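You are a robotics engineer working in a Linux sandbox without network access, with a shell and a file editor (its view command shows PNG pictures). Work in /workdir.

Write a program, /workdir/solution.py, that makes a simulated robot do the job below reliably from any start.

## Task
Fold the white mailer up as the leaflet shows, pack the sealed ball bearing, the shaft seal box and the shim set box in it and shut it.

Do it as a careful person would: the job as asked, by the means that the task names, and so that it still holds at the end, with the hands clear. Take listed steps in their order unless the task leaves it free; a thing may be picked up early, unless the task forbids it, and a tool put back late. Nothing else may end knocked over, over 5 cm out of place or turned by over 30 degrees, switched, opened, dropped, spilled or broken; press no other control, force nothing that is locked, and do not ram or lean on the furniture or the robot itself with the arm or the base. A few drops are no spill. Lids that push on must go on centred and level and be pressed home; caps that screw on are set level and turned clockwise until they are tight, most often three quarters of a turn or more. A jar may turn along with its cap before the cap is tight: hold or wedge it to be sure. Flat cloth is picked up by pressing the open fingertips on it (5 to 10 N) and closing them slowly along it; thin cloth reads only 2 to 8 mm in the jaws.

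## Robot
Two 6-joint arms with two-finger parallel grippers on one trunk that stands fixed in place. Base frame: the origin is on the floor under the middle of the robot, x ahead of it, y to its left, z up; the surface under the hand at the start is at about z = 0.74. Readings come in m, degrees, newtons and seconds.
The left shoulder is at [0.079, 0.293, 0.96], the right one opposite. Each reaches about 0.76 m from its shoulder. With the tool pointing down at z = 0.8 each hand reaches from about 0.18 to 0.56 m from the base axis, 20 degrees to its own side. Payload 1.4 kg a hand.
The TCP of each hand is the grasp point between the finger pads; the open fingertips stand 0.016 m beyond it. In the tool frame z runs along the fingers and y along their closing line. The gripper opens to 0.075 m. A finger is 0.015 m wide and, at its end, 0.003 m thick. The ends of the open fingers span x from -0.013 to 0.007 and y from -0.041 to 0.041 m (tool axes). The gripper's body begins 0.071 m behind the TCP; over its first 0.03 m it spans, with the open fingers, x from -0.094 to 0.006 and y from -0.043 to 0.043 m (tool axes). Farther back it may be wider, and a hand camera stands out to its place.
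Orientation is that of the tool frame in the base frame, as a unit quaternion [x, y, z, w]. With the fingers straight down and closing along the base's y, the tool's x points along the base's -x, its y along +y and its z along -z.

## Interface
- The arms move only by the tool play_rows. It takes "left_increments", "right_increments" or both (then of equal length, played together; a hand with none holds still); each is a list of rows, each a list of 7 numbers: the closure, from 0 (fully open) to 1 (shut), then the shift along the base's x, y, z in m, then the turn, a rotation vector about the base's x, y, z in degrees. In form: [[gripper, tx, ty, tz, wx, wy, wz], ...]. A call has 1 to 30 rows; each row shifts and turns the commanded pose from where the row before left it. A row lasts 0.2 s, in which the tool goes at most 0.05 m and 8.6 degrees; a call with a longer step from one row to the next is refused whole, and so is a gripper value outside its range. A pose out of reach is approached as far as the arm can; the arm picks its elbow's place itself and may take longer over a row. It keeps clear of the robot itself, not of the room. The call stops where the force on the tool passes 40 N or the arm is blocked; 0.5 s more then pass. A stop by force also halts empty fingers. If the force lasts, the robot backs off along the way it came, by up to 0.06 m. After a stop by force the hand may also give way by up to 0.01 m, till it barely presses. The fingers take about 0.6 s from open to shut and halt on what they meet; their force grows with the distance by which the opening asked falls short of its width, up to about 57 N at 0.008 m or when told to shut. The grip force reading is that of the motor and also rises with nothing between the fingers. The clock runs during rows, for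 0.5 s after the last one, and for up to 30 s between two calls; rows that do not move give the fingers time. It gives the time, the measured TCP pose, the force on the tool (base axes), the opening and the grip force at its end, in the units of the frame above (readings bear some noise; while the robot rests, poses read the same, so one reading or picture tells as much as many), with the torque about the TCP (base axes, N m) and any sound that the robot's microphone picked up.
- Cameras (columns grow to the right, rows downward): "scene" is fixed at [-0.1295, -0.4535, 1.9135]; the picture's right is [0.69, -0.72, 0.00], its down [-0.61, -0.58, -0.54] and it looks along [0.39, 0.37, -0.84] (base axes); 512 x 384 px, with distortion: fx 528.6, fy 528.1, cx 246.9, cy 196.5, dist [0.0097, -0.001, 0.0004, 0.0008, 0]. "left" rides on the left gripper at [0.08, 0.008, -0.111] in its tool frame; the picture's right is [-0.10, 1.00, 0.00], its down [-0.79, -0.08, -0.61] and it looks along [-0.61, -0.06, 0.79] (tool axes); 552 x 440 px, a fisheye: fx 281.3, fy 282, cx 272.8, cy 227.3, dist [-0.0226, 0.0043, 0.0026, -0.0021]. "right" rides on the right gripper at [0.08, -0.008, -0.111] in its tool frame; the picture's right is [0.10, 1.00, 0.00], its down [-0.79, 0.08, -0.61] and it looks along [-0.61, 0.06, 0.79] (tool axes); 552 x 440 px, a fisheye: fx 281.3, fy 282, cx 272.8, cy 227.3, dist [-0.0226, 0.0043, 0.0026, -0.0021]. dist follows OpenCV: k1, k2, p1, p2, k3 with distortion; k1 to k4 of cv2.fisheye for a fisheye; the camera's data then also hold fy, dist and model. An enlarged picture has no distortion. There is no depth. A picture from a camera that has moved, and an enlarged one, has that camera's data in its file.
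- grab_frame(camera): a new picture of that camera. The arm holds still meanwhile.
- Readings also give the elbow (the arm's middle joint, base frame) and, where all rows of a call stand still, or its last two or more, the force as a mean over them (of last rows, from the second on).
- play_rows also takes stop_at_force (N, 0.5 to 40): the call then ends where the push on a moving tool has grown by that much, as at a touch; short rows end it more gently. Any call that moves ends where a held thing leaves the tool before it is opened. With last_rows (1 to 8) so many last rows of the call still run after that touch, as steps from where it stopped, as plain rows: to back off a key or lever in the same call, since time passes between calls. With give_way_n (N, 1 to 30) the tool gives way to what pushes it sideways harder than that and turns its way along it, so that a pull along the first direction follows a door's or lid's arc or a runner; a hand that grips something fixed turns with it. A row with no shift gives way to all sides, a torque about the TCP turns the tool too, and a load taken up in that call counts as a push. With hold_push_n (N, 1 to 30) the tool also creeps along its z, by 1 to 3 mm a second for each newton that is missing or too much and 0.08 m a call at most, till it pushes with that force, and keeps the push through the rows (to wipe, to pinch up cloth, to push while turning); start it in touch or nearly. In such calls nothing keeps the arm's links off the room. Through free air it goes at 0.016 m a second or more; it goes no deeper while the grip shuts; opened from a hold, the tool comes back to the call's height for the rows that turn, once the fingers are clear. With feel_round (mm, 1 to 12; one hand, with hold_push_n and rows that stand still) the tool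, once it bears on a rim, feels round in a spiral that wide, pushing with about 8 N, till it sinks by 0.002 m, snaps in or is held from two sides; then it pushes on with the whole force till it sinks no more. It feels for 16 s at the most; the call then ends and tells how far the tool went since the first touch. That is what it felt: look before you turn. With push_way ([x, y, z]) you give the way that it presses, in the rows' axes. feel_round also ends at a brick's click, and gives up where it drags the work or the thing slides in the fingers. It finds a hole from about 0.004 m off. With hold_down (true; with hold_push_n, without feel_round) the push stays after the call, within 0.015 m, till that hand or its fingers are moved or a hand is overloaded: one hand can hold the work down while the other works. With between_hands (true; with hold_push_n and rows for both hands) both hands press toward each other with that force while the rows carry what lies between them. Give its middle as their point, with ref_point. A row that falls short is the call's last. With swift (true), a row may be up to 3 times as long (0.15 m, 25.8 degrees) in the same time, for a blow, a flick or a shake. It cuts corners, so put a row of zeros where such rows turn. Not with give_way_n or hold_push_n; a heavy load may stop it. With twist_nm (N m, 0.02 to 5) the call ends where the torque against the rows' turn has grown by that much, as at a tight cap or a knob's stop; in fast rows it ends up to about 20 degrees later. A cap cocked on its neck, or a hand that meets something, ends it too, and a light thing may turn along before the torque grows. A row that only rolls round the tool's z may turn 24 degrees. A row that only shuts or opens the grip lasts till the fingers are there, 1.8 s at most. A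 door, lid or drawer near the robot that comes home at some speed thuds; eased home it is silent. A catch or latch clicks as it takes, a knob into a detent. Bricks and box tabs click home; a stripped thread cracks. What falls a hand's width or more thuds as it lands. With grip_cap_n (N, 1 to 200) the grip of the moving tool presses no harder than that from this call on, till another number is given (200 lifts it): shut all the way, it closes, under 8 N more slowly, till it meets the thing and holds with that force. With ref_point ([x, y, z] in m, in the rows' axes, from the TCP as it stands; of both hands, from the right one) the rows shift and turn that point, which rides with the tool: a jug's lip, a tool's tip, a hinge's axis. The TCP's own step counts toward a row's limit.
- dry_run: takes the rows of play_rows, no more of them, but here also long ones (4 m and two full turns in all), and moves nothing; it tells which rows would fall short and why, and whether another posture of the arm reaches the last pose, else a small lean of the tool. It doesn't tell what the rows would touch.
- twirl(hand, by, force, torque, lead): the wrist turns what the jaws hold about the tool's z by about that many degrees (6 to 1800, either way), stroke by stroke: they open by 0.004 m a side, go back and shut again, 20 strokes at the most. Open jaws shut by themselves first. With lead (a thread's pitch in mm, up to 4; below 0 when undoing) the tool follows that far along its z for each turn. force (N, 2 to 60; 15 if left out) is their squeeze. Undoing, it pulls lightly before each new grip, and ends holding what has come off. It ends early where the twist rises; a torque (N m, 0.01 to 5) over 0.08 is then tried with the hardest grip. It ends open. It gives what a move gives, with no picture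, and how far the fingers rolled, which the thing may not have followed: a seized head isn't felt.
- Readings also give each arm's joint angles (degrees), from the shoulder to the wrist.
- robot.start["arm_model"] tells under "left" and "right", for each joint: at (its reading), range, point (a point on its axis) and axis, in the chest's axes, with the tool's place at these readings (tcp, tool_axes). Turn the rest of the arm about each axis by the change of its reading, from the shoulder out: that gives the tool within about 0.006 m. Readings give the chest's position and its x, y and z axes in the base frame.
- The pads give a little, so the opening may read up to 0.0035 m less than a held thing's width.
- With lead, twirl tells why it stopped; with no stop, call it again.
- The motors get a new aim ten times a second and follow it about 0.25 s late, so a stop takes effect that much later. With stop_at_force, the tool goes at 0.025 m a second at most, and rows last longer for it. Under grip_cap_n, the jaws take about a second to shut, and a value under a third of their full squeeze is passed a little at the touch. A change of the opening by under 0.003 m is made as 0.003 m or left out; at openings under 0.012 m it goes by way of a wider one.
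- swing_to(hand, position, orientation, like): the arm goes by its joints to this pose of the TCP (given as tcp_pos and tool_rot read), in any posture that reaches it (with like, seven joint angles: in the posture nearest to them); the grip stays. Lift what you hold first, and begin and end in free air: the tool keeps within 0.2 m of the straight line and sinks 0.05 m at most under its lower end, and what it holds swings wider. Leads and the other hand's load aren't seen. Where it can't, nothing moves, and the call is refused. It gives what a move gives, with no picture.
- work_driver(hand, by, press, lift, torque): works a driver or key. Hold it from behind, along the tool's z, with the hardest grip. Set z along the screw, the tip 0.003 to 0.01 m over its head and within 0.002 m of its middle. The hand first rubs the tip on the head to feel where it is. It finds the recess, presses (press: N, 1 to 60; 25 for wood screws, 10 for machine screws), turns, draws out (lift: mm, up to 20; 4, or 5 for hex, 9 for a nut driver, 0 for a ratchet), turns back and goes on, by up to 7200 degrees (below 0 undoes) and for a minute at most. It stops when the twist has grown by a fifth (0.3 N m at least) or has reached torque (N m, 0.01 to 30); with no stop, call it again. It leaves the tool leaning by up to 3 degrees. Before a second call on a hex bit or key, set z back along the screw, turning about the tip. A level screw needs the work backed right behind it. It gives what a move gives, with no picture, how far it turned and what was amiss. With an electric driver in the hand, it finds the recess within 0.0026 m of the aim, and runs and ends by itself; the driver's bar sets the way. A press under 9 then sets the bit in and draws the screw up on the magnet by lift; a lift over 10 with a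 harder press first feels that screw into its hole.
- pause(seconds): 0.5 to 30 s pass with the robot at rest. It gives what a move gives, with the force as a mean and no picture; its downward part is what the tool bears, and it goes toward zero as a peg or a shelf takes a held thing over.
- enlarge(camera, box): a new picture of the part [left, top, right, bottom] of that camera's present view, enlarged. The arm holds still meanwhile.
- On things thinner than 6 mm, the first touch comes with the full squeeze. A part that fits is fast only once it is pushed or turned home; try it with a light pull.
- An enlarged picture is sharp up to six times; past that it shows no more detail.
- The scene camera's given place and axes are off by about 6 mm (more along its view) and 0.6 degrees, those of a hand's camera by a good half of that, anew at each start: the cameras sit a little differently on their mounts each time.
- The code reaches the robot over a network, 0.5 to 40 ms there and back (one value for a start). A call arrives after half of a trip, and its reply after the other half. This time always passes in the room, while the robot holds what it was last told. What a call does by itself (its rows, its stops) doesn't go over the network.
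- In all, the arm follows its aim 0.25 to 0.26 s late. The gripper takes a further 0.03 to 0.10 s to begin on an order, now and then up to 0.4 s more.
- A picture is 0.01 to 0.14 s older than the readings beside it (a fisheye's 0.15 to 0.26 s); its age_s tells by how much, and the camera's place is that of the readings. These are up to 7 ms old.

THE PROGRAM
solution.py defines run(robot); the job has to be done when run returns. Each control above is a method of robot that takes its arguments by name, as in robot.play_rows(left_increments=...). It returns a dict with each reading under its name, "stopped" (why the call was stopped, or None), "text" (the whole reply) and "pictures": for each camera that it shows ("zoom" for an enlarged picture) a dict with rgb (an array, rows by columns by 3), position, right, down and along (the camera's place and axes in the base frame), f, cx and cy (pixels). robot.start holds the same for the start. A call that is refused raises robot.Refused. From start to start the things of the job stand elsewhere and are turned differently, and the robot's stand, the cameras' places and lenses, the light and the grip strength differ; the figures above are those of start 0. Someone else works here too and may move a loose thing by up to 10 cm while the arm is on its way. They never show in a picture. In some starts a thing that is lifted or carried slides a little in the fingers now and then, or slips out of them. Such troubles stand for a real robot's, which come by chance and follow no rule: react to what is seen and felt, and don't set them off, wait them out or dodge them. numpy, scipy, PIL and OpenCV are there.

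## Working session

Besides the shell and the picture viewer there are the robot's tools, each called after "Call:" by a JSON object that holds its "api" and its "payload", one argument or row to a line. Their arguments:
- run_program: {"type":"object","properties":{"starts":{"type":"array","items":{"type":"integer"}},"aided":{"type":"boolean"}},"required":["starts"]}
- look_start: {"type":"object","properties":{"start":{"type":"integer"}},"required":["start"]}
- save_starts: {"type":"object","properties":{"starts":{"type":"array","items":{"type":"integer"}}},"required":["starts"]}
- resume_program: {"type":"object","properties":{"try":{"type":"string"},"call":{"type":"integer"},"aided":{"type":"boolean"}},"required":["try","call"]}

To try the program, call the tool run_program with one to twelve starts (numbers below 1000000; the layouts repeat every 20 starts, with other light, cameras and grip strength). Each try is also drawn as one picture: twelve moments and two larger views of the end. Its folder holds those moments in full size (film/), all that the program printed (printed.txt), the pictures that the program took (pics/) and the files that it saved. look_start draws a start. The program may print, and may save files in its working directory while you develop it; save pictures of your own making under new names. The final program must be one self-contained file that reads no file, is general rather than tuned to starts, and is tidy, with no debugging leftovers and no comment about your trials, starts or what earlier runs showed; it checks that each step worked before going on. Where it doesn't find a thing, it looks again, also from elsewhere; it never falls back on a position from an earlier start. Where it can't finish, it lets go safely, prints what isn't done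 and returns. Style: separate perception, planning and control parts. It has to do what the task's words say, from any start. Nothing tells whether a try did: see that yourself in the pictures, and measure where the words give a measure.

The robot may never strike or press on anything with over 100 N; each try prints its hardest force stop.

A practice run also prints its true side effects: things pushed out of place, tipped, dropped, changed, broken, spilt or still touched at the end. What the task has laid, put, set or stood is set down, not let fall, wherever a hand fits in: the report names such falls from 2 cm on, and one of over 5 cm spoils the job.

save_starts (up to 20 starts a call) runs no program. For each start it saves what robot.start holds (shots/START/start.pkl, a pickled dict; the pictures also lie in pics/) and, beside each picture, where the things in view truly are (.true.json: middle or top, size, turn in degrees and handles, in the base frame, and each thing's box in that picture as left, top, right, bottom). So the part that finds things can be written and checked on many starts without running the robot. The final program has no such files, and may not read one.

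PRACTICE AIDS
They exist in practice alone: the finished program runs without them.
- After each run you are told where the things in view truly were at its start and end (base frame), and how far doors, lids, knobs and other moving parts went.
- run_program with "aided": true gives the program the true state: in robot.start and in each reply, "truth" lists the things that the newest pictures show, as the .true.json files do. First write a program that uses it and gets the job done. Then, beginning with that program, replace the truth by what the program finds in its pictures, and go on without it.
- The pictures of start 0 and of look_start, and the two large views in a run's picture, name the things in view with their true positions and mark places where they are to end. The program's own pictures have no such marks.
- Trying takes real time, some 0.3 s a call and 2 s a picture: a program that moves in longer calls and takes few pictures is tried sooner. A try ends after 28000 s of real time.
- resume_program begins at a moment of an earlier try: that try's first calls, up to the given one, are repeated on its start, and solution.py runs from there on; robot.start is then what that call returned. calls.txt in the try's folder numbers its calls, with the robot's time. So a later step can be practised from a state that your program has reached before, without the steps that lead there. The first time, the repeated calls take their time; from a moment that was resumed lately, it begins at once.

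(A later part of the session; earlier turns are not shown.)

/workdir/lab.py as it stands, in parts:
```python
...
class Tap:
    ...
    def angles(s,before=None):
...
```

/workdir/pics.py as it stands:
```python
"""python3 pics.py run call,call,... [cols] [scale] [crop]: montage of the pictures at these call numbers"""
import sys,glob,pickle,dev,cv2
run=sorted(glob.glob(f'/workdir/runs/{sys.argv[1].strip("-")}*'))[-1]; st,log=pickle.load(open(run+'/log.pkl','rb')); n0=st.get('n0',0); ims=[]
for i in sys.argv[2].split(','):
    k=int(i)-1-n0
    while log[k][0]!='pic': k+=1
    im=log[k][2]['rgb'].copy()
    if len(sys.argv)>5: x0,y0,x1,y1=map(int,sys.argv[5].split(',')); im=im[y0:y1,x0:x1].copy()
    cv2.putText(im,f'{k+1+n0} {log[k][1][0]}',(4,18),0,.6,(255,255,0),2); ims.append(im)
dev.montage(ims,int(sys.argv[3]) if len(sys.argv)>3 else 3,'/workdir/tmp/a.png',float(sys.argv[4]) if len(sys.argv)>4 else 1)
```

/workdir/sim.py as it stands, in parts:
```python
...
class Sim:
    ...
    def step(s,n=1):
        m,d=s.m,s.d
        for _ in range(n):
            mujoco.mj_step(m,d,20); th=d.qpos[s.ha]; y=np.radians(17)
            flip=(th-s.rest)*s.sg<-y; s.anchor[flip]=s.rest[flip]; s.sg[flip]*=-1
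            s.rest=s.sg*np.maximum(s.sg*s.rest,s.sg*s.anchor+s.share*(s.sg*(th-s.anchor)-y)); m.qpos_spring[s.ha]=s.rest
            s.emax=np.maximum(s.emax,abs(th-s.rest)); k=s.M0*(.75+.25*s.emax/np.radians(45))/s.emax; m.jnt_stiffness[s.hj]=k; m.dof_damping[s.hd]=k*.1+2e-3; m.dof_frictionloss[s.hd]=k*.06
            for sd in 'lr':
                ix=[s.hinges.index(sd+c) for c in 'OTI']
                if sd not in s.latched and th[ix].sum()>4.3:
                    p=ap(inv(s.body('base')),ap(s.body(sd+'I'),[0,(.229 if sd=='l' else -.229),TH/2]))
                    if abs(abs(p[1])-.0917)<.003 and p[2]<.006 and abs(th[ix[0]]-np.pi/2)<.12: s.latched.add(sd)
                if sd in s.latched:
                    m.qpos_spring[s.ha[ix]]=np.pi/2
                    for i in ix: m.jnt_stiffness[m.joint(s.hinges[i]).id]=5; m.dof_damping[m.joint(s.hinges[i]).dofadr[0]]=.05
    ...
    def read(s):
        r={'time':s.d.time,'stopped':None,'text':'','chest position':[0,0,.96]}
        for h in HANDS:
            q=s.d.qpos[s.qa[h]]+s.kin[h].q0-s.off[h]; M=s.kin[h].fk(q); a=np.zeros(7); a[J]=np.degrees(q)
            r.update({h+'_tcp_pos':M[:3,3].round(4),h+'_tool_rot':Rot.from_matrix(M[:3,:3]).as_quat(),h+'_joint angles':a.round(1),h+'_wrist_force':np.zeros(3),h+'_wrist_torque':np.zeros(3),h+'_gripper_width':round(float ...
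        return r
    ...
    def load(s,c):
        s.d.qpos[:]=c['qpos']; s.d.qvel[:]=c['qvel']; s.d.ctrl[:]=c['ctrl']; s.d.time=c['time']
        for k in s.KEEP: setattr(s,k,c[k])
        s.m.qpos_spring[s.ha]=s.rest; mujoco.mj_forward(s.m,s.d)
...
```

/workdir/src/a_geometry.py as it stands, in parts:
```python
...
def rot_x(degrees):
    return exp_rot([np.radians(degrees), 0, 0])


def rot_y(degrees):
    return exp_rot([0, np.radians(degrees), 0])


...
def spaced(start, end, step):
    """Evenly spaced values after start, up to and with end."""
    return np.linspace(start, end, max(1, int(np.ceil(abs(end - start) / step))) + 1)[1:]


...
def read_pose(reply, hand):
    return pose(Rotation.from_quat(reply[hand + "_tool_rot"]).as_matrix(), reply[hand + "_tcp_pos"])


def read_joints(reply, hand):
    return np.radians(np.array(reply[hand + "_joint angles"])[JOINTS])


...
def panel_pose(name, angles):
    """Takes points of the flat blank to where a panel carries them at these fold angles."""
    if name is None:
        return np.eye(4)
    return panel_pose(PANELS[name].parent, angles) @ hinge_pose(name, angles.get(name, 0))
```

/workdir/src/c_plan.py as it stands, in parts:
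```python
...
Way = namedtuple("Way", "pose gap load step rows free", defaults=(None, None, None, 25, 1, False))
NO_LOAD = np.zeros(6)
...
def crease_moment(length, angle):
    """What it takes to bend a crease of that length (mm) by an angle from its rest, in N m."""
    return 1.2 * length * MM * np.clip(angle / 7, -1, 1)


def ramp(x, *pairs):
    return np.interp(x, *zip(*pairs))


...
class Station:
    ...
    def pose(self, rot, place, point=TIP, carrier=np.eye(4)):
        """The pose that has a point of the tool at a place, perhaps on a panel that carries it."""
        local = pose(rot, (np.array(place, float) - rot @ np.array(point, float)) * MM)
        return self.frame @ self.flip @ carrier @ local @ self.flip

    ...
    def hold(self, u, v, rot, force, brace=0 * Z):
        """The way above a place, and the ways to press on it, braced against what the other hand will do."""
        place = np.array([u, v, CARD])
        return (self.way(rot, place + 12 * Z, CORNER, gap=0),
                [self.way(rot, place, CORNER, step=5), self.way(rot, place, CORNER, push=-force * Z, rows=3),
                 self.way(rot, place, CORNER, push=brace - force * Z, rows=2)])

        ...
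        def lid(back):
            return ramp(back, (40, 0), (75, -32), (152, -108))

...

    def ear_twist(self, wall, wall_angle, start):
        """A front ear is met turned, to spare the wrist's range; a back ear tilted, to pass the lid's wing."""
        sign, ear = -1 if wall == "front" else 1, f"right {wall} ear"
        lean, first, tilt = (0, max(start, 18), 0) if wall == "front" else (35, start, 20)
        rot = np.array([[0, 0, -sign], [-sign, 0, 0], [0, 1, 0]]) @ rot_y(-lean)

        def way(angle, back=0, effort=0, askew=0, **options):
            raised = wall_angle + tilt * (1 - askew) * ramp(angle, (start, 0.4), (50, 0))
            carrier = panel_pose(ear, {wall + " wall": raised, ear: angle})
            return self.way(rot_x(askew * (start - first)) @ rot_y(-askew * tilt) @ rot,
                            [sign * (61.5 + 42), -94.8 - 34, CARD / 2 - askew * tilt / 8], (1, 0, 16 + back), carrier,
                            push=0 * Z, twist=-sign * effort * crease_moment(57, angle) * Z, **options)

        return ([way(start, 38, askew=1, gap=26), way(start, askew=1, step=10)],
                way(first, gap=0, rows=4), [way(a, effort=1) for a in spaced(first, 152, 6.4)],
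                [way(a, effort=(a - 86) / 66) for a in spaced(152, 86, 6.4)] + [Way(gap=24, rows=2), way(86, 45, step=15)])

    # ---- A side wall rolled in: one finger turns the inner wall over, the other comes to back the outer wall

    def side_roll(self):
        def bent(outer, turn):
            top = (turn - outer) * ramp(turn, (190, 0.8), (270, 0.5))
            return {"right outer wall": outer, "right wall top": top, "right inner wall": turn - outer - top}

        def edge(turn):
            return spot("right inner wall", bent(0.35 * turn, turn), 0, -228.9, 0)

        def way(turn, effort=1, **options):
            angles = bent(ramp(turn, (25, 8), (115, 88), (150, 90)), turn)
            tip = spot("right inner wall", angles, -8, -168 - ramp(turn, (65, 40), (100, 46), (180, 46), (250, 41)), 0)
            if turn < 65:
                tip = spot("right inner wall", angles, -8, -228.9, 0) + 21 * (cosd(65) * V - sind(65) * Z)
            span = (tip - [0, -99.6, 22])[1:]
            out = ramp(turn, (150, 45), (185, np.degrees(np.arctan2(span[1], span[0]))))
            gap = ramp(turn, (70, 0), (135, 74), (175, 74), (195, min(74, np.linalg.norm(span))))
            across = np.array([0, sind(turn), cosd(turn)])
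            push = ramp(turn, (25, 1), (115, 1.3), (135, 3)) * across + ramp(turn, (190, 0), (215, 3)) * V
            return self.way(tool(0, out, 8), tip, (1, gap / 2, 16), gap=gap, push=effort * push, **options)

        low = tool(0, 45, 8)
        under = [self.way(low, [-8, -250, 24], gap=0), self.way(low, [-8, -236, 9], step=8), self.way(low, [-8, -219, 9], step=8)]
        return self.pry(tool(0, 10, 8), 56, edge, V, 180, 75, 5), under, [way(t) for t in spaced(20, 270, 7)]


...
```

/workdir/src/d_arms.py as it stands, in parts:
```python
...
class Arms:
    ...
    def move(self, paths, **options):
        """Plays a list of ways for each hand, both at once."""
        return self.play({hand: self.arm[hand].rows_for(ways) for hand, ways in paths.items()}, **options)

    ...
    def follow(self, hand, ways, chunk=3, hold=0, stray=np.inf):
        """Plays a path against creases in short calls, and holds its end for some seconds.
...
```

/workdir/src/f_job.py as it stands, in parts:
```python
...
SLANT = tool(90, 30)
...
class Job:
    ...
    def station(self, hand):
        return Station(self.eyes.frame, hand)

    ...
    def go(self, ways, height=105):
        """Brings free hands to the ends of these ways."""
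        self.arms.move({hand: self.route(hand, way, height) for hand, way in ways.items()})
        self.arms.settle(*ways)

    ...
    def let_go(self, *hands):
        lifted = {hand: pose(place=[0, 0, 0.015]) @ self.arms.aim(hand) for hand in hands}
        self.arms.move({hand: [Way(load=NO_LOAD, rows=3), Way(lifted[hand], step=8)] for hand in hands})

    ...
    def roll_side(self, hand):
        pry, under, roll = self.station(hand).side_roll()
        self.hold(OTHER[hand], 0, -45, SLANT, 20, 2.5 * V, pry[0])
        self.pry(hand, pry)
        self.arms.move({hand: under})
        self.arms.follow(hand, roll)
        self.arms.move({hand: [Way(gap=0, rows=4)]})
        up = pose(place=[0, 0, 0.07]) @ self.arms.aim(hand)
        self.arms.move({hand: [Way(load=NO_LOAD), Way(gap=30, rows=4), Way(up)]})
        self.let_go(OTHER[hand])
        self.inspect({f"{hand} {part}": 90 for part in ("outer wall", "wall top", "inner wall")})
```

```bash
cd /workdir && cut -c1-170 runs/038_start11/log.txt; python3 pics.py 038 202,206,210,214,218,222,226,230,232 3 0.8
```

```text
-- rollL
[178] go r(-0,-40,18) e(-0,-0,1) w0 l(7,206,14) e(2,-1,1) w56 BW=72 FW=84 LBE=83 LFE=84 L=-64 RBE=83 RFE=83 RLW=42 box=372,-2,1,y-1,t0 
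[182] hold r(1,-38,7) e(1,1,2) w0 box=372,-2,0,y-1,t0 
[184] 53 l(5,199,7) e(0,-2,1) w56  
[186] 54 x1.0+0 l(5,192,43) e(-0,-4,3) w56 LIW=10 LOW=7 LWT=10 
[188] 54 x0.9-1 l(5,175,71) e(-0,-6,2) w56 LIW=15 LOW=14 LWT=22 
[190] 54 x0.8-1 l(5,148,92) e(-0,-9,-1) w56 LOW=20 LWT=41 
[192] 54 x0.7-2 l(5,143,96) e(-0,-6,-2) w56 LIW=13 LOW=24 
[194] 55 l(5,195,68) e(0,-3,2) w56 LIW=1 LOW=6 LWT=17 
[196] 152 l(-11,218,9) e(-3,-1,0) w0  
[198] 153 x1.0+0 l(-7,197,52) e(1,-3,3) w0 LIW=4 LOW=18 LWT=24 
[200] 153 x0.9-2 l(-7,172,81) e(2,-1,1) w0 LIW=6 LOW=32 LWT=30 
[202] 153 x0.9-2 l(-7,146,100) e(0,0,1) w14 LOW=52 
[204] 153 x1.0-1 l(-9,115,102) e(-2,-1,1) w38 LFE=86 LOW=71 
[206] 153 x1.0-1 l(-8,92,89) e(-3,-2,1) w62 LBE=88 LFE=89 LIW=8 LOW=85 LWT=33 
[208] 153 x1.0-0 l(-8,82,71) e(-3,-1,0) w74 LBE=95 LIW=12 LOW=90 LWT=42 
[210] 153 x1.0-0 l(-7,74,54) e(-3,0,0) w74 LBE=99 LIW=19 LWT=56 
[212] 153 x1.0-0 l(-6,75,44) e(-1,1,2) w70 LFE=99 LIW=54 LWT=45 
[214] 153 x1.0+0 l(-8,73,40) e(-1,-3,6) w54 LBE=95 LFE=95 LIW=82 LWT=34 
[216] 153 x1.2+2 l(-9,78,39) e(-1,-5,12) w40 LBE=89 LFE=89 LIW=103 LWT=24 
[218] 153 x1.4+7 l(-9,79,38) e(-1,-7,15) w40  
[220] 153 x1.6+11 l(-8,80,38) e(0,-18,18) w35 LIW=110 LWT=22 
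[222] 153 x1.8+12 l(-8,82,37) e(0,-17,18) w34 BW=74 
[224] 153 x1.9+12 l(-8,83,37) e(0,-16,17) w33 LIW=112 LWT=25 
[226] 153 x2.0+12 l(-8,83,37) e(1,-16,17) w31  
[228] 153 x2.1+12 l(-7,86,38) e(1,-21,17) w29 LWT=28 
[230] 153 x2.1+12 l(-6,87,38) e(2,-20,16) w27 BW=76 LWT=31 
[232] 153 x2.1+12 l(-6,87,38) e(2,-20,16) w25 LIW=114 LWT=33 
[234] 154 l(-6,89,38) e(2,-18,16) w23 BW=78 LWT=36 
[236] 156 l(-5,98,98) e(3,-9,6) w30 LBE=83 LFE=85 LIW=68 LOW=51 LWT=27 
  LOOK[240] True m352 sp1.1 at 365,0,y-1 off -7,2,y0.3 L=-58/-64 LOW=53/51 LWT=9/27 LIW=86/68 RLW=-86/42 3.3s
== rollL done: call 241 t=388 BW=77 FW=83 LBE=83 LFE=84 LIW=68 LOW=51 LWT=27 L=-64 RBE=83 RFE=83 RLW=42 box=372,-2,0,y-1,t0
```

View /workdir/tmp/a.png

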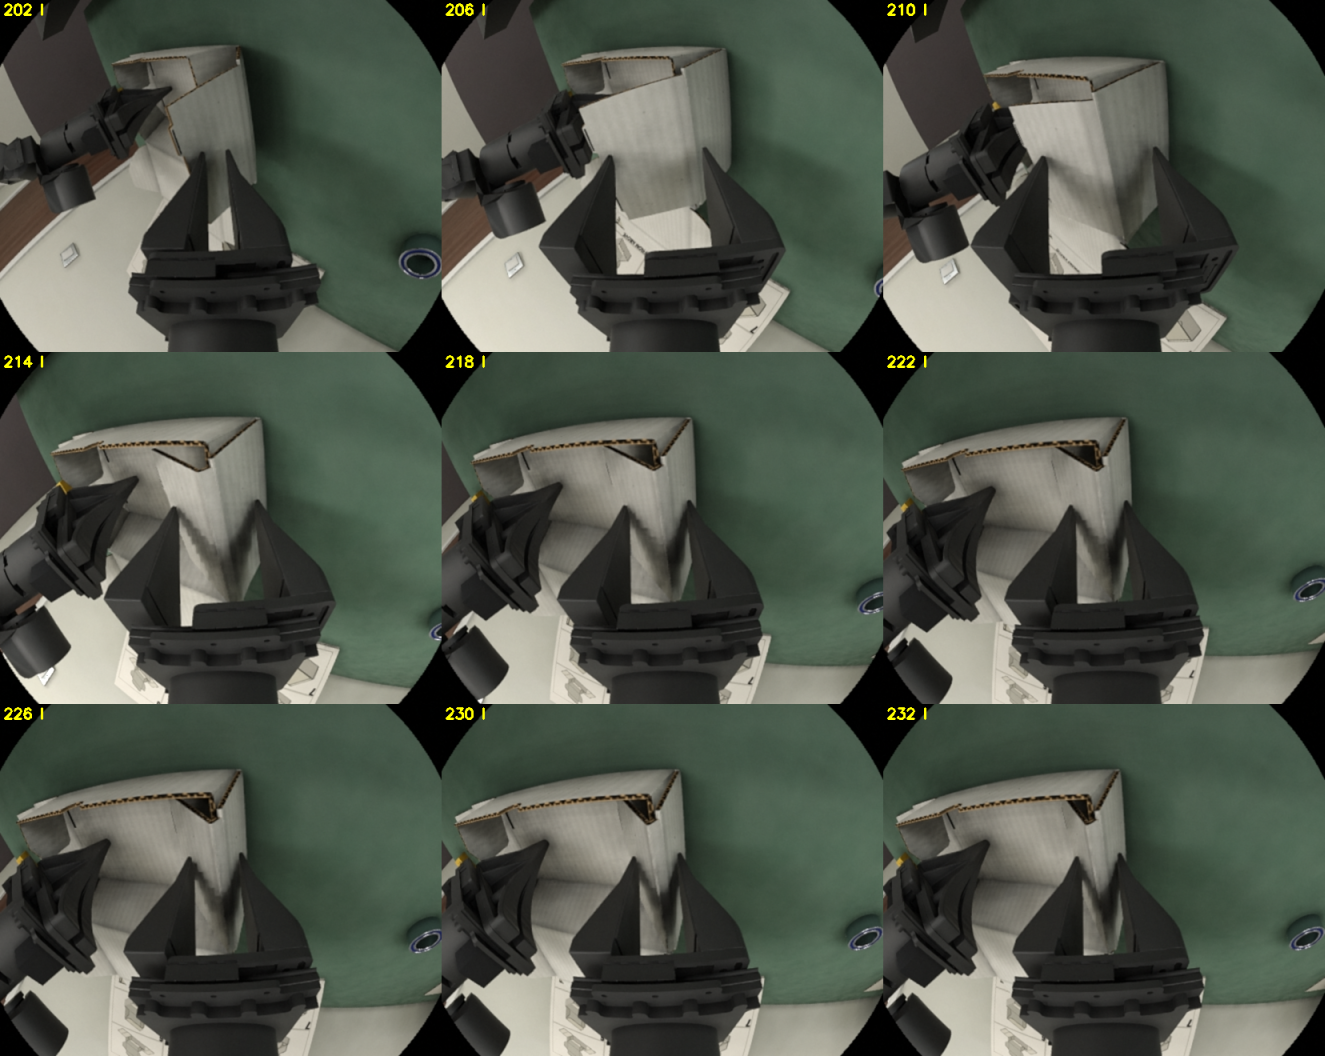

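```bash
cd /workdir && python3 - <<'EOF'
p='/workdir/src/c_plan.py'; s=open(p).read()
a=s.index('    def ear_twist'); b=s.index('    # ---- A side wall rolled')
s=s[:a]+'''    def on_ear(self, wall, wall_angle, angle, back=0, turn=0, tilt=0, effort=0, **options):
        sign, ear = -1 if wall == "front" else 1, f"right {wall} ear"
        rot = np.array([[0, 0, -sign], [-sign, 0, 0], [0, 1, 0]]) @ rot_y(0 if wall == "front" else -35)
        return self.way(rot_x(turn) @ rot_y(-tilt) @ rot, [sign * (61.5 + 42), -94.8 - 34, CARD / 2 - tilt / 8],
                        (1, 0, 16 + back), panel_pose(ear, {wall + " wall": wall_angle, ear: angle}),
                        push=0 * Z, twist=-sign * effort * crease_moment(57, angle) * Z, **options)

    def ear_twist(self, wall, wall_angle, start):
        """A front ear is met turned, to spare the wrist's range; a back ear tilted, to pass the lid's wing."""
        first, tilt = (max(start, 18), 0) if wall == "front" else (start, 20)

        def way(angle, back=0, **options):
            return self.on_ear(wall, wall_angle + tilt * ramp(angle, (start, 0.4), (50, 0)), angle, back, **options)

        reach = [self.on_ear(wall, wall_angle, start, back, start - first, tilt, gap=26, step=10) for back in (38, 0)]
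        return (reach, way(first, gap=0, rows=4), [way(a, effort=1) for a in spaced(first, 152, 6.4)],
                [way(a, effort=(a - 86) / 66) for a in spaced(152, 86, 6.4)] + [Way(gap=24, rows=2), way(86, 45, step=15)])

    def steady(self, wall_angle, ear_angle):
        """A back ear pinched and drawn down: it stands the back wall upright against the weight of the lid."""
        reach = [self.on_ear("back", wall_angle, ear_angle, back, gap=26, step=10) for back in (38, 0)]
        draw = [self.on_ear("back", angle, ear_angle) for angle in spaced(wall_angle, 89, 3)]
        return reach, [Way(gap=0, rows=4), *draw, Way(rows=2)], [Way(gap=24, rows=3), self.on_ear("back", 87, ear_angle, 45, step=15)]

'''+s[b:]
s=s.replace("ramp(turn, (65, 40), (100, 46), (180, 46), (250, 41))","ramp(turn, (65, 40), (110, 49), (135, 49), (200, 42))")
s=s.replace("under, [way(t) for t in spaced(20, 270, 7)]","under, \\\n            [way(t) for t in spaced(20, 167, 7)], [way(t) for t in spaced(167, 270, 7)]")
open(p,'w').write(s)
p='/workdir/src/f_job.py'; s=open(p).read()
s=s.replace('''        pry, under, roll = self.station(hand).side_roll()
        self.hold(OTHER[hand], 0, -45, SLANT, 20, 2.5 * V, pry[0])
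        self.pry(hand, pry)
        self.arms.move({hand: under})
        self.arms.follow(hand, roll)
        self.arms.move({hand: [Way(gap=0, rows=4)]})
        up = pose(place=[0, 0, 0.07]) @ self.arms.aim(hand)
        self.arms.move({hand: [Way(load=NO_LOAD), Way(gap=30, rows=4), Way(up)]})
        self.let_go(OTHER[hand])
''','''        other, angles = OTHER[hand], self.eyes.angles
        pry, under, rise, sink = self.station(hand).side_roll()
        self.hold(other, 0, -45, SLANT, 20, 2.5 * V, pry[0])
        self.pry(hand, pry)
        self.arms.move({hand: under})
        self.arms.follow(hand, rise)
        self.let_go(other)
        reach, draw, away = self.station(other).steady(angles["back wall"], angles[other + " back ear"])
        first = angles[other + " outer wall"] < 45
        if first:
            self.go({other: reach[0]}, 85)
            self.arms.move({other: reach[1:] + draw})
        self.arms.follow(hand, sink)
        self.arms.move({hand: [Way(gap=0, rows=4)]})
        up = pose(place=[0, 0, 0.07]) @ self.arms.aim(hand)
        self.arms.move({hand: [Way(load=NO_LOAD), Way(gap=30, rows=4), Way(up)], **({other: away} if first else {})})
''')
open(p,'w').write(s)
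EOF
sed -i 's/if abs(abs(p\[1\])-.0917)<.003 and p\[2\]<.006/if abs(abs(p[1])-.0917)<.005 and p[2]<.008/' sim.py; python3 exp.py rollL rollR -v 0,15 | cut -c1-200 | grep -v " 5[345] "
```

```text
-- rollL
[136] go r(-2,-41,15) e(-1,-1,-2) w-0 l(4,208,13) e(-1,1,-1) w56  
[140] hold r(-2,-41,6) e(-2,-2,-0) w-0 ROW=0 box=367,-1,0,y-1,t0 b|rm:15 b|rp:6
[154] 153 l(-9,219,8) e(-1,-0,-1) w-0 LOW=18 L=-65 b|rp:7 b|rm:15 lI|lm:1
[156] 154 x1.0+0 l(-8,197,51) e(0,-3,2) w-0 LOW=34 b|rp:7 b|rm:15
[158] 154 x0.9-2 l(-9,171,81) e(-1,-1,-1) w-0 LOW=51 lI|lm:1 b|rp:7 b|rm:15
[160] 154 x1.0-1 l(-9,146,96) e(-2,1,-4) w15 LOW=68 lI|lm:1 b|rp:7 b|rm:15
[162] 154 x1.0+1 l(-8,114,99) e(-2,2,-4) w39 LBE=89 LFE=89 LOW=89 lI|lm:1 b|rp:7 b|rm:15
[164] 154 x1.1+1 l(-7,93,86) e(-2,1,-2) w63 LBE=93 LFE=93 LIW=8 LOW=91 LWT=27 lI|lm:4 b|rp:7 b|rm:15 lFE|lO:2 lBE|lO:2
[166] 154 x1.0-0 l(-7,81,69) e(-2,-0,-2) w74 LBE=91 LFE=91 LWT=49 lI|lm:3 b|rp:7 b|rm:15 lFE|lO:1 lBE|lO:1
[168] 154 x1.0-1 l(-7,74,54) e(-3,0,1) w74 LWT=66 box=367,-0,0,y-1,t0 lI|lm:3 b|rp:7 b|rm:15 lFE|lO:1 lBE|lO:1 lO|lp:5 lFE|lT:1
[169] let_go r(-1,-39,20) e(-1,0,-0) w-0 LWT=68 box=367,-1,0,y-1,t0 lO|lp:2 lI|lm:3 b|rp:6 b|rm:14 lFE|lT:1
[170] go r(14,-102,79) e(-1,-1,-2) w26 LBE=89 LFE=89 LWT=70 box=368,-1,0,y-1,t0 lI|lm:3 lO|lp:1
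[173] 160 r(26,-101,41) e(-2,-2,-3) w2 BW=90 LOW=89 LWT=72 box=369,-3,1,y-2,t0 lI|lm:3 lBE|lT:1 lO|lp:1 rBE|rp:59 rBE|rm:59
[175] 161 x1.0+0 l(-8,75,41) e(-3,-1,0) w68 LIW=11 LWT=88 box=368,-3,1,y-1,t0 lI|lm:4 rBE|rp:60 rBE|rm:63 lFE|lT:11
[177] 161 x1.0-0 l(-9,74,36) e(-3,-2,2) w52 LIW=24 LWT=94 box=368,-4,1,y-1,t0 lI|lm:3 rBE|rp:57 rBE|rm:62 lFE|lI:2 lFE|lT:2 lO|lp:6
[179] 161 x1.1+1 l(-8,78,30) e(-1,-4,3) w39 FW=85 LIW=41 LWT=97 box=369,-6,1,y-2,t0 lO|lp:3 lI|lm:3 rBE|rp:60 rBE|rm:60 lFE|lT:2 lFE|lI:1
[181] 161 x1.1+3 l(-9,84,25) e(-1,-6,3) w24 LIW=60 LWT=99 box=369,-5,1,y-2,t1 lO|lp:3 lI|lm:4 rBE|rp:60 rBE|rm:60 lFE|lT:1 lBE|lI:3
[183] 161 x1.2+5 l(-8,94,24) e(0,-6,2) w10 LIW=90 LWT=90 box=369,-2,1,y-2,t1 lO|lp:9 lI|lm:12 rBE|rp:60 rBE|rm:59 lBE|lI:7
[185] 162 l(-8,101,24) e(0,1,2) w9 RBE=81 box=369,3,2,y-2,t1 lO|lp:54 lI|lm:60 rBE|rp:61 rBE|rm:61 lFE|lI:1 lBE|lO:1 lBE|lI:11
[187] 164 l(-7,102,93) e(1,2,1) w30 r(6,-101,83) e(-0,0,0) w24 BW=85 box=370,6,1,y-2,t0 lO|lp:58 lI|lm:59
[188] inspect l(-25,135,170) e(-0,0,0) w75 r(-26,-136,169) e(-1,-1,-1) w75  
== rollL done: call 188 t=314 BW=85 FW=85 LBE=89 LFE=89 LIW=90 LOW=90 LWT=90 L=-64 RBE=81 RFE=83 RLW=50 box=370,6,1,y-2,t0
-- rollR
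[189] go l(-2,41,15) e(-2,1,-2) w-0 r(4,-208,12) e(-1,-1,-2) w56  
[191] hold l(-2,40,5) e(-2,0,-1) w-0 box=371,5,0,y-1,t0 b|lp:18 b|lm:8 lFE|lT:1
[197] 56 r(2,-188,60) e(-4,8,0) w56 box=373,4,0,y1,t0 b|lp:9 b|lm:13 lBE|lT:2
[198] go r(3,-205,13) e(-2,2,-1) w56 box=374,3,0,y1,t0 b|lp:24 b|lm:28 lFE|lT:2 lBE|lO:1 lBE|lT:4
[205] 56 r(2,-188,60) e(-4,8,0) w56 box=375,4,0,y2,t0 b|lp:8 b|lm:15 lFE|lT:1 lBE|lT:3
[206] go r(3,-205,13) e(-2,1,-1) w56 box=375,3,0,y2,t0 b|lp:25 b|lm:33 lFE|lT:1 lBE|lO:1 lBE|lT:4
[213] 56 r(2,-188,60) e(-4,8,0) w56 box=375,4,0,y3,t0 b|lp:9 b|lm:14 lFE|lT:1
[214] go r(3,-205,13) e(-2,1,-1) w56 box=376,3,0,y3,t0 b|lp:21 b|lm:32 lFE|lT:1 lBE|lT:4
[221] 56 r(2,-188,60) e(-4,8,0) w56 box=376,5,0,y4,t0 b|lp:25 b|lm:16 lBE|lO:1 lBE|lT:5 lFE|lT:2
[222] go r(3,-205,13) e(-2,1,-1) w56 box=376,4,0,y4,t0 b|lp:9 b|lm:14 lFE|lT:2Traceback (most recent call last):
  File "/workdir/exp.py", line 28, in <module>
    L.stage(n,f,*k)
    ~~~~~~~^^^^^^^^
  File "/workdir/lab.py", line 104, in stage
    s.tap.p('--',name); fn(*a); s.done.append(name); s.tap.tag=name+' end'; s.tap.sim and s.eyes.look(); os.makedirs('/workdir/ck',exist_ok=True)
                        ~~^^^^
  File "/workdir/src/f_job.py", line 152, in roll_side
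    self.pry(hand, pry)
    ~~~~~~~~^^^^^^^^^^^
  File "/workdir/src/f_job.py", line 58, in pry
    raise Trouble("a panel would not lift")
lab.Trouble: a panel would not lift
```

Call:
{"api": "resume_program", "payload": {
  "try": "036_start11",
  "call": 177,
  "aided": true
}}

```text
start 11: the program ran to its end; ended at 455 s after 119 calls; force stops 0; side effects: none; picture: runs/039_start11/film.png
truly, at the start (base frame, m): white mailer middle [0.331, -0.001, 0.741], turned -90.0 degrees; sealed ball bearing middle [0.477, 0.334, 0.75], turned -121.0 degrees; white mailer inside top [0.335, -0.001, 0.743], turned -90.0 degrees; shaft seal box middle [0.584, -0.193, 0.749], turned -78.0 degrees; shim set box middle [0.42, -0.291, 0.748], turned 17.0 degrees; white mailer right outer wall middle [0.331, -0.131, 0.741], turned to 0.0 degrees (shut 90.0, open 0.0); white mailer right wall top middle [0.331, -0.166, 0.741], turned to 0.0 degrees (shut 90.0, open 0.0); white mailer right front ear middle [0.239, -0.123, 0.741], turned to -0.0 degrees (shut 90.0, open 0.0); white mailer right inner wall middle [0.331, -0.2, 0.741], turned to 0.0 degrees (shut 90.0, open 0.0); white mailer right back ear middle [0.423, -0.123, 0.741], turned to 0.0 degrees (shut 90.0, open 0.0); white mailer left front ear middle [0.24, 0.122, 0.741], turned to -0.0 degrees (shut 90.0, open 0.0); white mailer front wall middle [0.238, -0.001, 0.741], turned to 0.0 degrees (shut 90.0, open 0.0); white mailer left outer wall middle [0.331, 0.129, 0.741], turned to 0.0 degrees (shut 90.0, open 0.0); white mailer left wall top middle [0.331, 0.164, 0.741], turned to 0.0 degrees (shut 90.0, open 0.0); white mailer back wall middle [0.424, -0.001, 0.741], turned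 to -0.0 degrees (shut 90.0, open 0.0); white mailer left inner wall middle [0.332, 0.198, 0.741], turned to 0.0 degrees (shut 90.0, open 0.0)
truly, at the end (base frame, m): white mailer middle [0.379, 0.008, 0.741], turned -88.0 degrees; sealed ball bearing middle [0.477, 0.334, 0.75], turned -121.0 degrees; white mailer inside top [0.383, 0.008, 0.743], turned -88.0 degrees; shim set box middle [0.42, -0.291, 0.748], turned 17.0 degrees; white mailer left inner wall middle [0.375, 0.115, 0.807], turned to 64.1 degrees (shut 90.0, open 0.0); white mailer right inner wall middle [0.384, -0.099, 0.807], turned to 55.7 degrees (shut 90.0, open 0.0); white mailer left wall top middle [0.374, 0.145, 0.794], turned to 46.2 degrees (shut 90.0, open 0.0); white mailer right wall top middle [0.385, -0.129, 0.794], turned to 54.0 degrees (shut 90.0, open 0.0); white mailer left front ear middle [0.338, 0.104, 0.774], turned to 84.4 degrees (shut 90.0, open 0.0); white mailer right front ear middle [0.346, -0.091, 0.774], turned to 83.5 degrees (shut 90.0, open 0.0); white mailer left outer wall middle [0.375, 0.126, 0.766], turned to 51.4 degrees (shut 90.0, open 0.0); white mailer left back ear middle [0.417, 0.108, 0.777], turned to 83.1 degrees (shut 90.0, open 0.0); white mailer right outer wall middle [0.384, -0.11, 0.766], turned to 50.6 degrees (shut 90.0, open 0.0); white mailer right back ear middle [0.425, -0.088, 0.777], turned to 83.6 degrees (shut 90.0, open 0.0); white mailer left lid wing middle [0.509, 0.124, 0.818], turned to 0.0 degrees (shut 90.0, open 0.0); white mailer right lid wing middle [0.514, -0.091, 0.833], turned to 42.4 degrees (shut 90.0, open 0.0)
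truly, parts that move: white mailer right outer wall turns from 90 (shut) to 0 (open) degrees: 0 at the start, 0 to 90.4 on the way, 50.6 at the end; white mailer right wall top turns from 90 (shut) to 0 (open) degrees: 0 at the start, 0 to 94.4 on the way, 54 at the end; white mailer right front ear turns from 90 (shut) to 0 (open) degrees: -0 at the start, -0 to 90 on the way, 83.5 at the end; white mailer right inner wall turns from 90 (shut) to 0 (open) degrees: 0 at the start, -1.4 to 99.5 on the way, 55.7 at the end; white mailer right back ear turns from 90 (shut) to 0 (open) degrees: 0 at the start, 0 to 90 on the way, 83.6 at the end; white mailer left front ear turns from 90 (shut) to 0 (open) degrees: -0 at the start, -0 to 90 on the way, 84.4 at the end; white mailer front wall turns from 90 (shut) to 0 (open) degrees: 0 at the start, 0 to 85.2 on the way, 84 at the end; white mailer left outer wall turns from 90 (shut) to 0 (open) degrees: 0 at the start, 0 to 90.4 on the way, 51.4 at the end
```

```bash
cd /workdir && cut -c1-170 runs/039_start11/log.txt | tail -n +13
```

```text
[202] 154 x0.9-1 l(-7,145,101) e(1,0,1) w15 LOW=53 
[204] 154 x0.9-1 l(-9,114,103) e(-3,-0,-0) w39 LFE=86 LOW=72 
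[206] 154 x1.0-1 l(-6,90,93) e(-1,-3,3) w63 LBE=87 LFE=88 LIW=9 LOW=84 LWT=35 
[208] 154 x1.0+0 l(-7,79,72) e(-2,-2,1) w74 LBE=96 LFE=90 LIW=12 LOW=90 LWT=43 
[210] 154 x1.0+0 l(-6,73,54) e(-2,-1,1) w74 LBE=98 LIW=20 LWT=56 
[212] go r(32,-101,88) e(0,0,-0) w27  
[214] 160 r(28,-98,48) e(-0,1,4) w2 BW=89 LBE=90 LWT=59 box=373,0,0,y-2,t0 
[216] 161 x1.0+0 l(-4,77,39) e(1,1,-1) w68 LIW=22 LOW=88 LWT=84 
[218] 161 x1.0-0 l(-6,76,36) e(1,-1,1) w52 LIW=33 LWT=88 box=373,-1,0,y-2,t0 
[220] 161 x1.0+0 l(-7,78,29) e(0,-4,2) w38 LIW=47 LWT=92 box=373,-3,1,y-1,t0 
[222] 161 x1.1+2 l(-8,84,25) e(-0,-6,3) w24 LIW=71 box=372,-5,1,y-1,t0 
[224] 161 x1.2+5 l(-4,91,27) e(4,-9,6) w12 LIW=103 LOW=90 LWT=72 box=375,-4,1,y-1,t0 
[226] 162 l(-3,93,27) e(5,-7,6) w11 LIW=107 LWT=70 box=375,-3,1,y-1,t0 
[228] 164 l(-1,98,94) e(7,-2,2) w30 r(7,-103,82) e(0,-1,-1) w24 LIW=109 RBE=79 box=373,4,1,y-1,t0 
  LOOK[231] True m379 sp1.2 at 365,7,y-1 off -8,3,y0.3 BW=71/89 L=-57/-64 LFE=86/90 LBE=82/90 LOW=91/90 LWT=25/70 LIW=158/109 RLW=-86/42 3.2s
== rollL done: call 232 t=390 BW=89 FW=85 LBE=90 LFE=90 LIW=109 LOW=90 LWT=70 L=-64 RBE=79 RFE=83 RLW=42 box=373,4,1,y-1,t0
-- rollR
[233] go l(0,38,19) e(0,-1,2) w0 r(4,-207,13) e(-1,-1,-0) w56  
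[236] hold l(-1,36,6) e(-1,-4,1) w0 box=373,4,0,y-1,t0 
[238] 53 r(2,-201,6) e(-3,-0,-0) w56  
[240] 54 x1.0+0 r(1,-196,42) e(-4,1,2) w56 RIW=9 ROW=6 RWT=10 
[242] 54 x0.9-0 r(1,-165,73) e(-4,15,3) w56 RIW=-1 ROW=0 RWT=6 
[244] 56 r(4,-173,89) e(-1,7,-1) w56  
[245] go r(4,-206,14) e(-1,0,0) w56  
[247] 53 r(3,-200,6) e(-3,1,-0) w56  
[249] 54 x1.0+0 r(2,-189,43) e(-3,7,3) w56 RIW=11 ROW=3 RWT=23 
[251] 54 x0.9-1 r(3,-171,71) e(-3,10,1) w56 RIW=14 ROW=12 RWT=31 
[253] 54 x0.7-2 r(3,-148,89) e(-2,9,-4) w56 BW=85 LIW=87 LOW=87 LWT=59 ROW=19 RWT=44 
[255] 54 x0.7-2 r(3,-141,94) e(-2,7,-5) w56  
[257] 55 r(3,-194,67) e(-2,4,1) w56 RIW=2 ROW=6 RWT=19 
[259] 153 r(-10,-219,8) e(-2,-0,-1) w0  
[261] 154 x1.0+0 r(-7,-199,50) e(1,1,1) w0 RIW=5 ROW=16 RWT=26 
[263] 154 x1.0-0 r(-8,-172,80) e(0,-1,-2) w0 RIW=8 ROW=31 RWT=33 
[265] 154 x1.0+1 r(-9,-143,99) e(-2,-1,-2) w14 ROW=52 
[267] 154 x1.0+1 r(-7,-111,104) e(-0,2,1) w38 RFE=87 ROW=71 
[269] 154 x1.0-0 r(-6,-89,92) e(-1,3,2) w63 RBE=88 RIW=11 ROW=82 RWT=39 
[271] 154 x1.0-0 r(-7,-79,71) e(-2,2,0) w74 RBE=90 RFE=90 ROW=90 RWT=44 
[273] 154 x1.0-1 r(-7,-74,50) e(-2,-0,-3) w74 RIW=14 RWT=68 
[276] 161 x1.0+0 r(-6,-77,37) e(-1,-2,-3) w68 LIW=76 LOW=85 ROW=87 RWT=92 box=373,5,0,y-2,t0 
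[278] 161 x0.9-1 r(-7,-74,34) e(-0,3,-0) w51 LIW=74 LWT=57 RIW=27 RWT=94 box=373,7,0,y-1,t0 
[280] 161 x0.9-0 r(-6,-73,31) e(1,8,3) w39 LBE=88 LFE=88 LIW=71 LOW=82 RIW=43 box=373,12,0,y-1,t0 
[282] 161 x1.1+4 r(-5,-78,27) e(3,13,5) w22 RIW=67 ROW=89 box=373,15,0,y-1,t0 
[284] 161 x1.2+10 r(-4,-80,25) e(4,16,6) w22  
[286] 161 x1.3+12 r(-1,-86,31) e(7,21,10) w16 LOW=80 RIW=92 RWT=78 box=375,11,3,y0,t1 
[288] 161 x1.3+12 r(-1,-88,31) e(7,19,10) w14 RIW=98 RWT=74 box=376,10,3,y-1,t1 
[290] 162 r(-1,-89,31) e(7,18,10) w13 RIW=100 box=376,9,2,y-1,t1 
[292] 164 r(-3,-100,93) e(5,7,2) w30 BW=78 LBE=83 LFE=85 LIW=64 LOW=51 RBE=84 RFE=84 RIW=56 ROW=51 RWT=54 box=379,8,0,y2,t0 
  LOOK[295] True m203 sp1.4 at 372,12,y3 off -7,4,y0.9 BW=72/78 L=-56/-64 LOW=91/51 LWT=25/46 LIW=158/64 ROW=50/51 RWT=64/54 RIW=90/56 RLW=-89/42 3.2s
== rollR done: call 296 t=455 BW=78 FW=84 LBE=83 LFE=84 LIW=64 LOW=51 LWT=46 L=-64 RBE=84 RFE=84 RIW=56 RLW=42 ROW=51 RWT=54 box=379,8,0,y2,t0
```

```bash
cd /workdir && python3 pics.py 039 222,224,226,280,284,288 3 0.9 && cat > tmp/f1.py <<'EOF'
import sys; sys.path.insert(0,'/workdir')
from lab import *
np.set_printoptions(precision=1)
st,log=pickle.load(open(glob.glob(f'/workdir/runs/{sys.argv[1]}*')[0]+'/log.pkl','rb')); n0=st.get('n0',0); h=sys.argv[2]
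for i,l in enumerate(log):
    n=n0+i+1
    if l[0]=='move' and int(sys.argv[3])<=n<=int(sys.argv[4]):
        r=l[1]; p=l[5][h]; P=read_pose(r,h)
        print(n,'F',np.array(r[h+'_wrist_force']),'T',np.array(r[h+'_wrist_torque']).round(2).tolist(),'g',r[h+'_grasp_force'],'w',r[h+'_gripper_width'],'cmd-read',(p['command']-P)[:3,3]/MM,'dq',np.degrees(p['q']-read_joints(r,h)),'load',p['load'][:3])
EOF
python3 tmp/f1.py 039 right 272 292
```

```text
272 F [0.3 0.0 2.3] T [0.11, 0.03, 0.03] g 1.0 w 0.0744 cmd-read [ -7.4  -5.7 -17.5] dq [-0.1 -0.3 -0.3  0.2 -0.2 -0.2] load [ 0.0  0.7 -2.9]
274 F [ 0.3 -0.1  3.6] T [0.1, 0.04, 0.03] g 0.6 w 0.0744 cmd-read [ -7.5  -5.6 -17.1] dq [-0.1 -0.3 -0.4  0.4 -0.3 -0.2] load [ 0.0  0.7 -2.9]
275 F [0.0 0.9 0.4] T [0.17, -0.03, -0.02] g 0.9 w 0.0684 cmd-read [ 3.6 -4.2  2.9] dq [ 0.1 -0.3 -0.4  0.6 -0.2 -0.4] load [-0.0 -0.4 -3.0]
277 F [-0.8 -0.3  0.1] T [0.13, 0.03, 0.03] g 0.1 w 0.0515 cmd-read [ 2.7 -2.6  3.5] dq [-0.1 -0.1 -0.4  1.2  0.7 -0.6] load [ 0.0  0.7 -2.4]
279 F [-2.3 -1.2  2.1] T [0.11, 0.02, 0.01] g 0.8 w 0.0387 cmd-read [ -3.3  -8.2 -11.1] dq [-0.2  0.3 -0.2  1.3  1.5 -0.6] load [ 0.0  0.7 -1.9]
281 F [-1.6  0.1  1.5] T [0.09, 0.0, 0.02] g 0.9 w 0.0224 cmd-read [ -4.3 -13.6 -11.0] dq [-0.3  0.3  0.3  1.4  2.5 -0.3] load [ 0.0  0.2 -1.2]
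283 F [1.1 3.7 2.7] T [0.06, 0.06, -0.04] g 1.6 w 0.0224 cmd-read [ -5.2 -20.9 -10.4] dq [-0.7  0.3  0.7  1.5  2.2 -1.1] load [ 0.0  0.2 -1.3]
285 F [-1.2  1.9  0.9] T [0.27, 0.08, 0.04] g 27.8 w 0.0156 cmd-read [  1.4 -19.5   0.6] dq [-0.4  0.8  0.9  1.8  3.7 -0.3] load [ 0.0  0.0 -0.0]
287 F [-0.3  1.0 -0.7] T [0.18, 0.1, 0.05] g 55.7 w 0.0139 cmd-read [  1.0 -17.8   1.0] dq [-0.4  0.8  0.9  1.6  3.1 -0.3] load [ 0.0  0.0 -0.0]
289 F [-0.2  2.0 -0.7] T [0.08, 0.06, 0.08] g 55.9 w 0.0134 cmd-read [  0.8 -16.5   1.4] dq [-0.4  0.8  0.9  1.5  2.8 -0.3] load [ 0.0  0.0 -0.0]
291 F [ 0.2 -0.2 -1.7] T [0.06, 0.0, -0.04] g 0.1 w 0.0304 cmd-read [ 2.0 -6.9 13.1] dq [-0.2  0.4 -0.2  1.9  0.5 -0.3] load [0.0 0.0 0.0]
```

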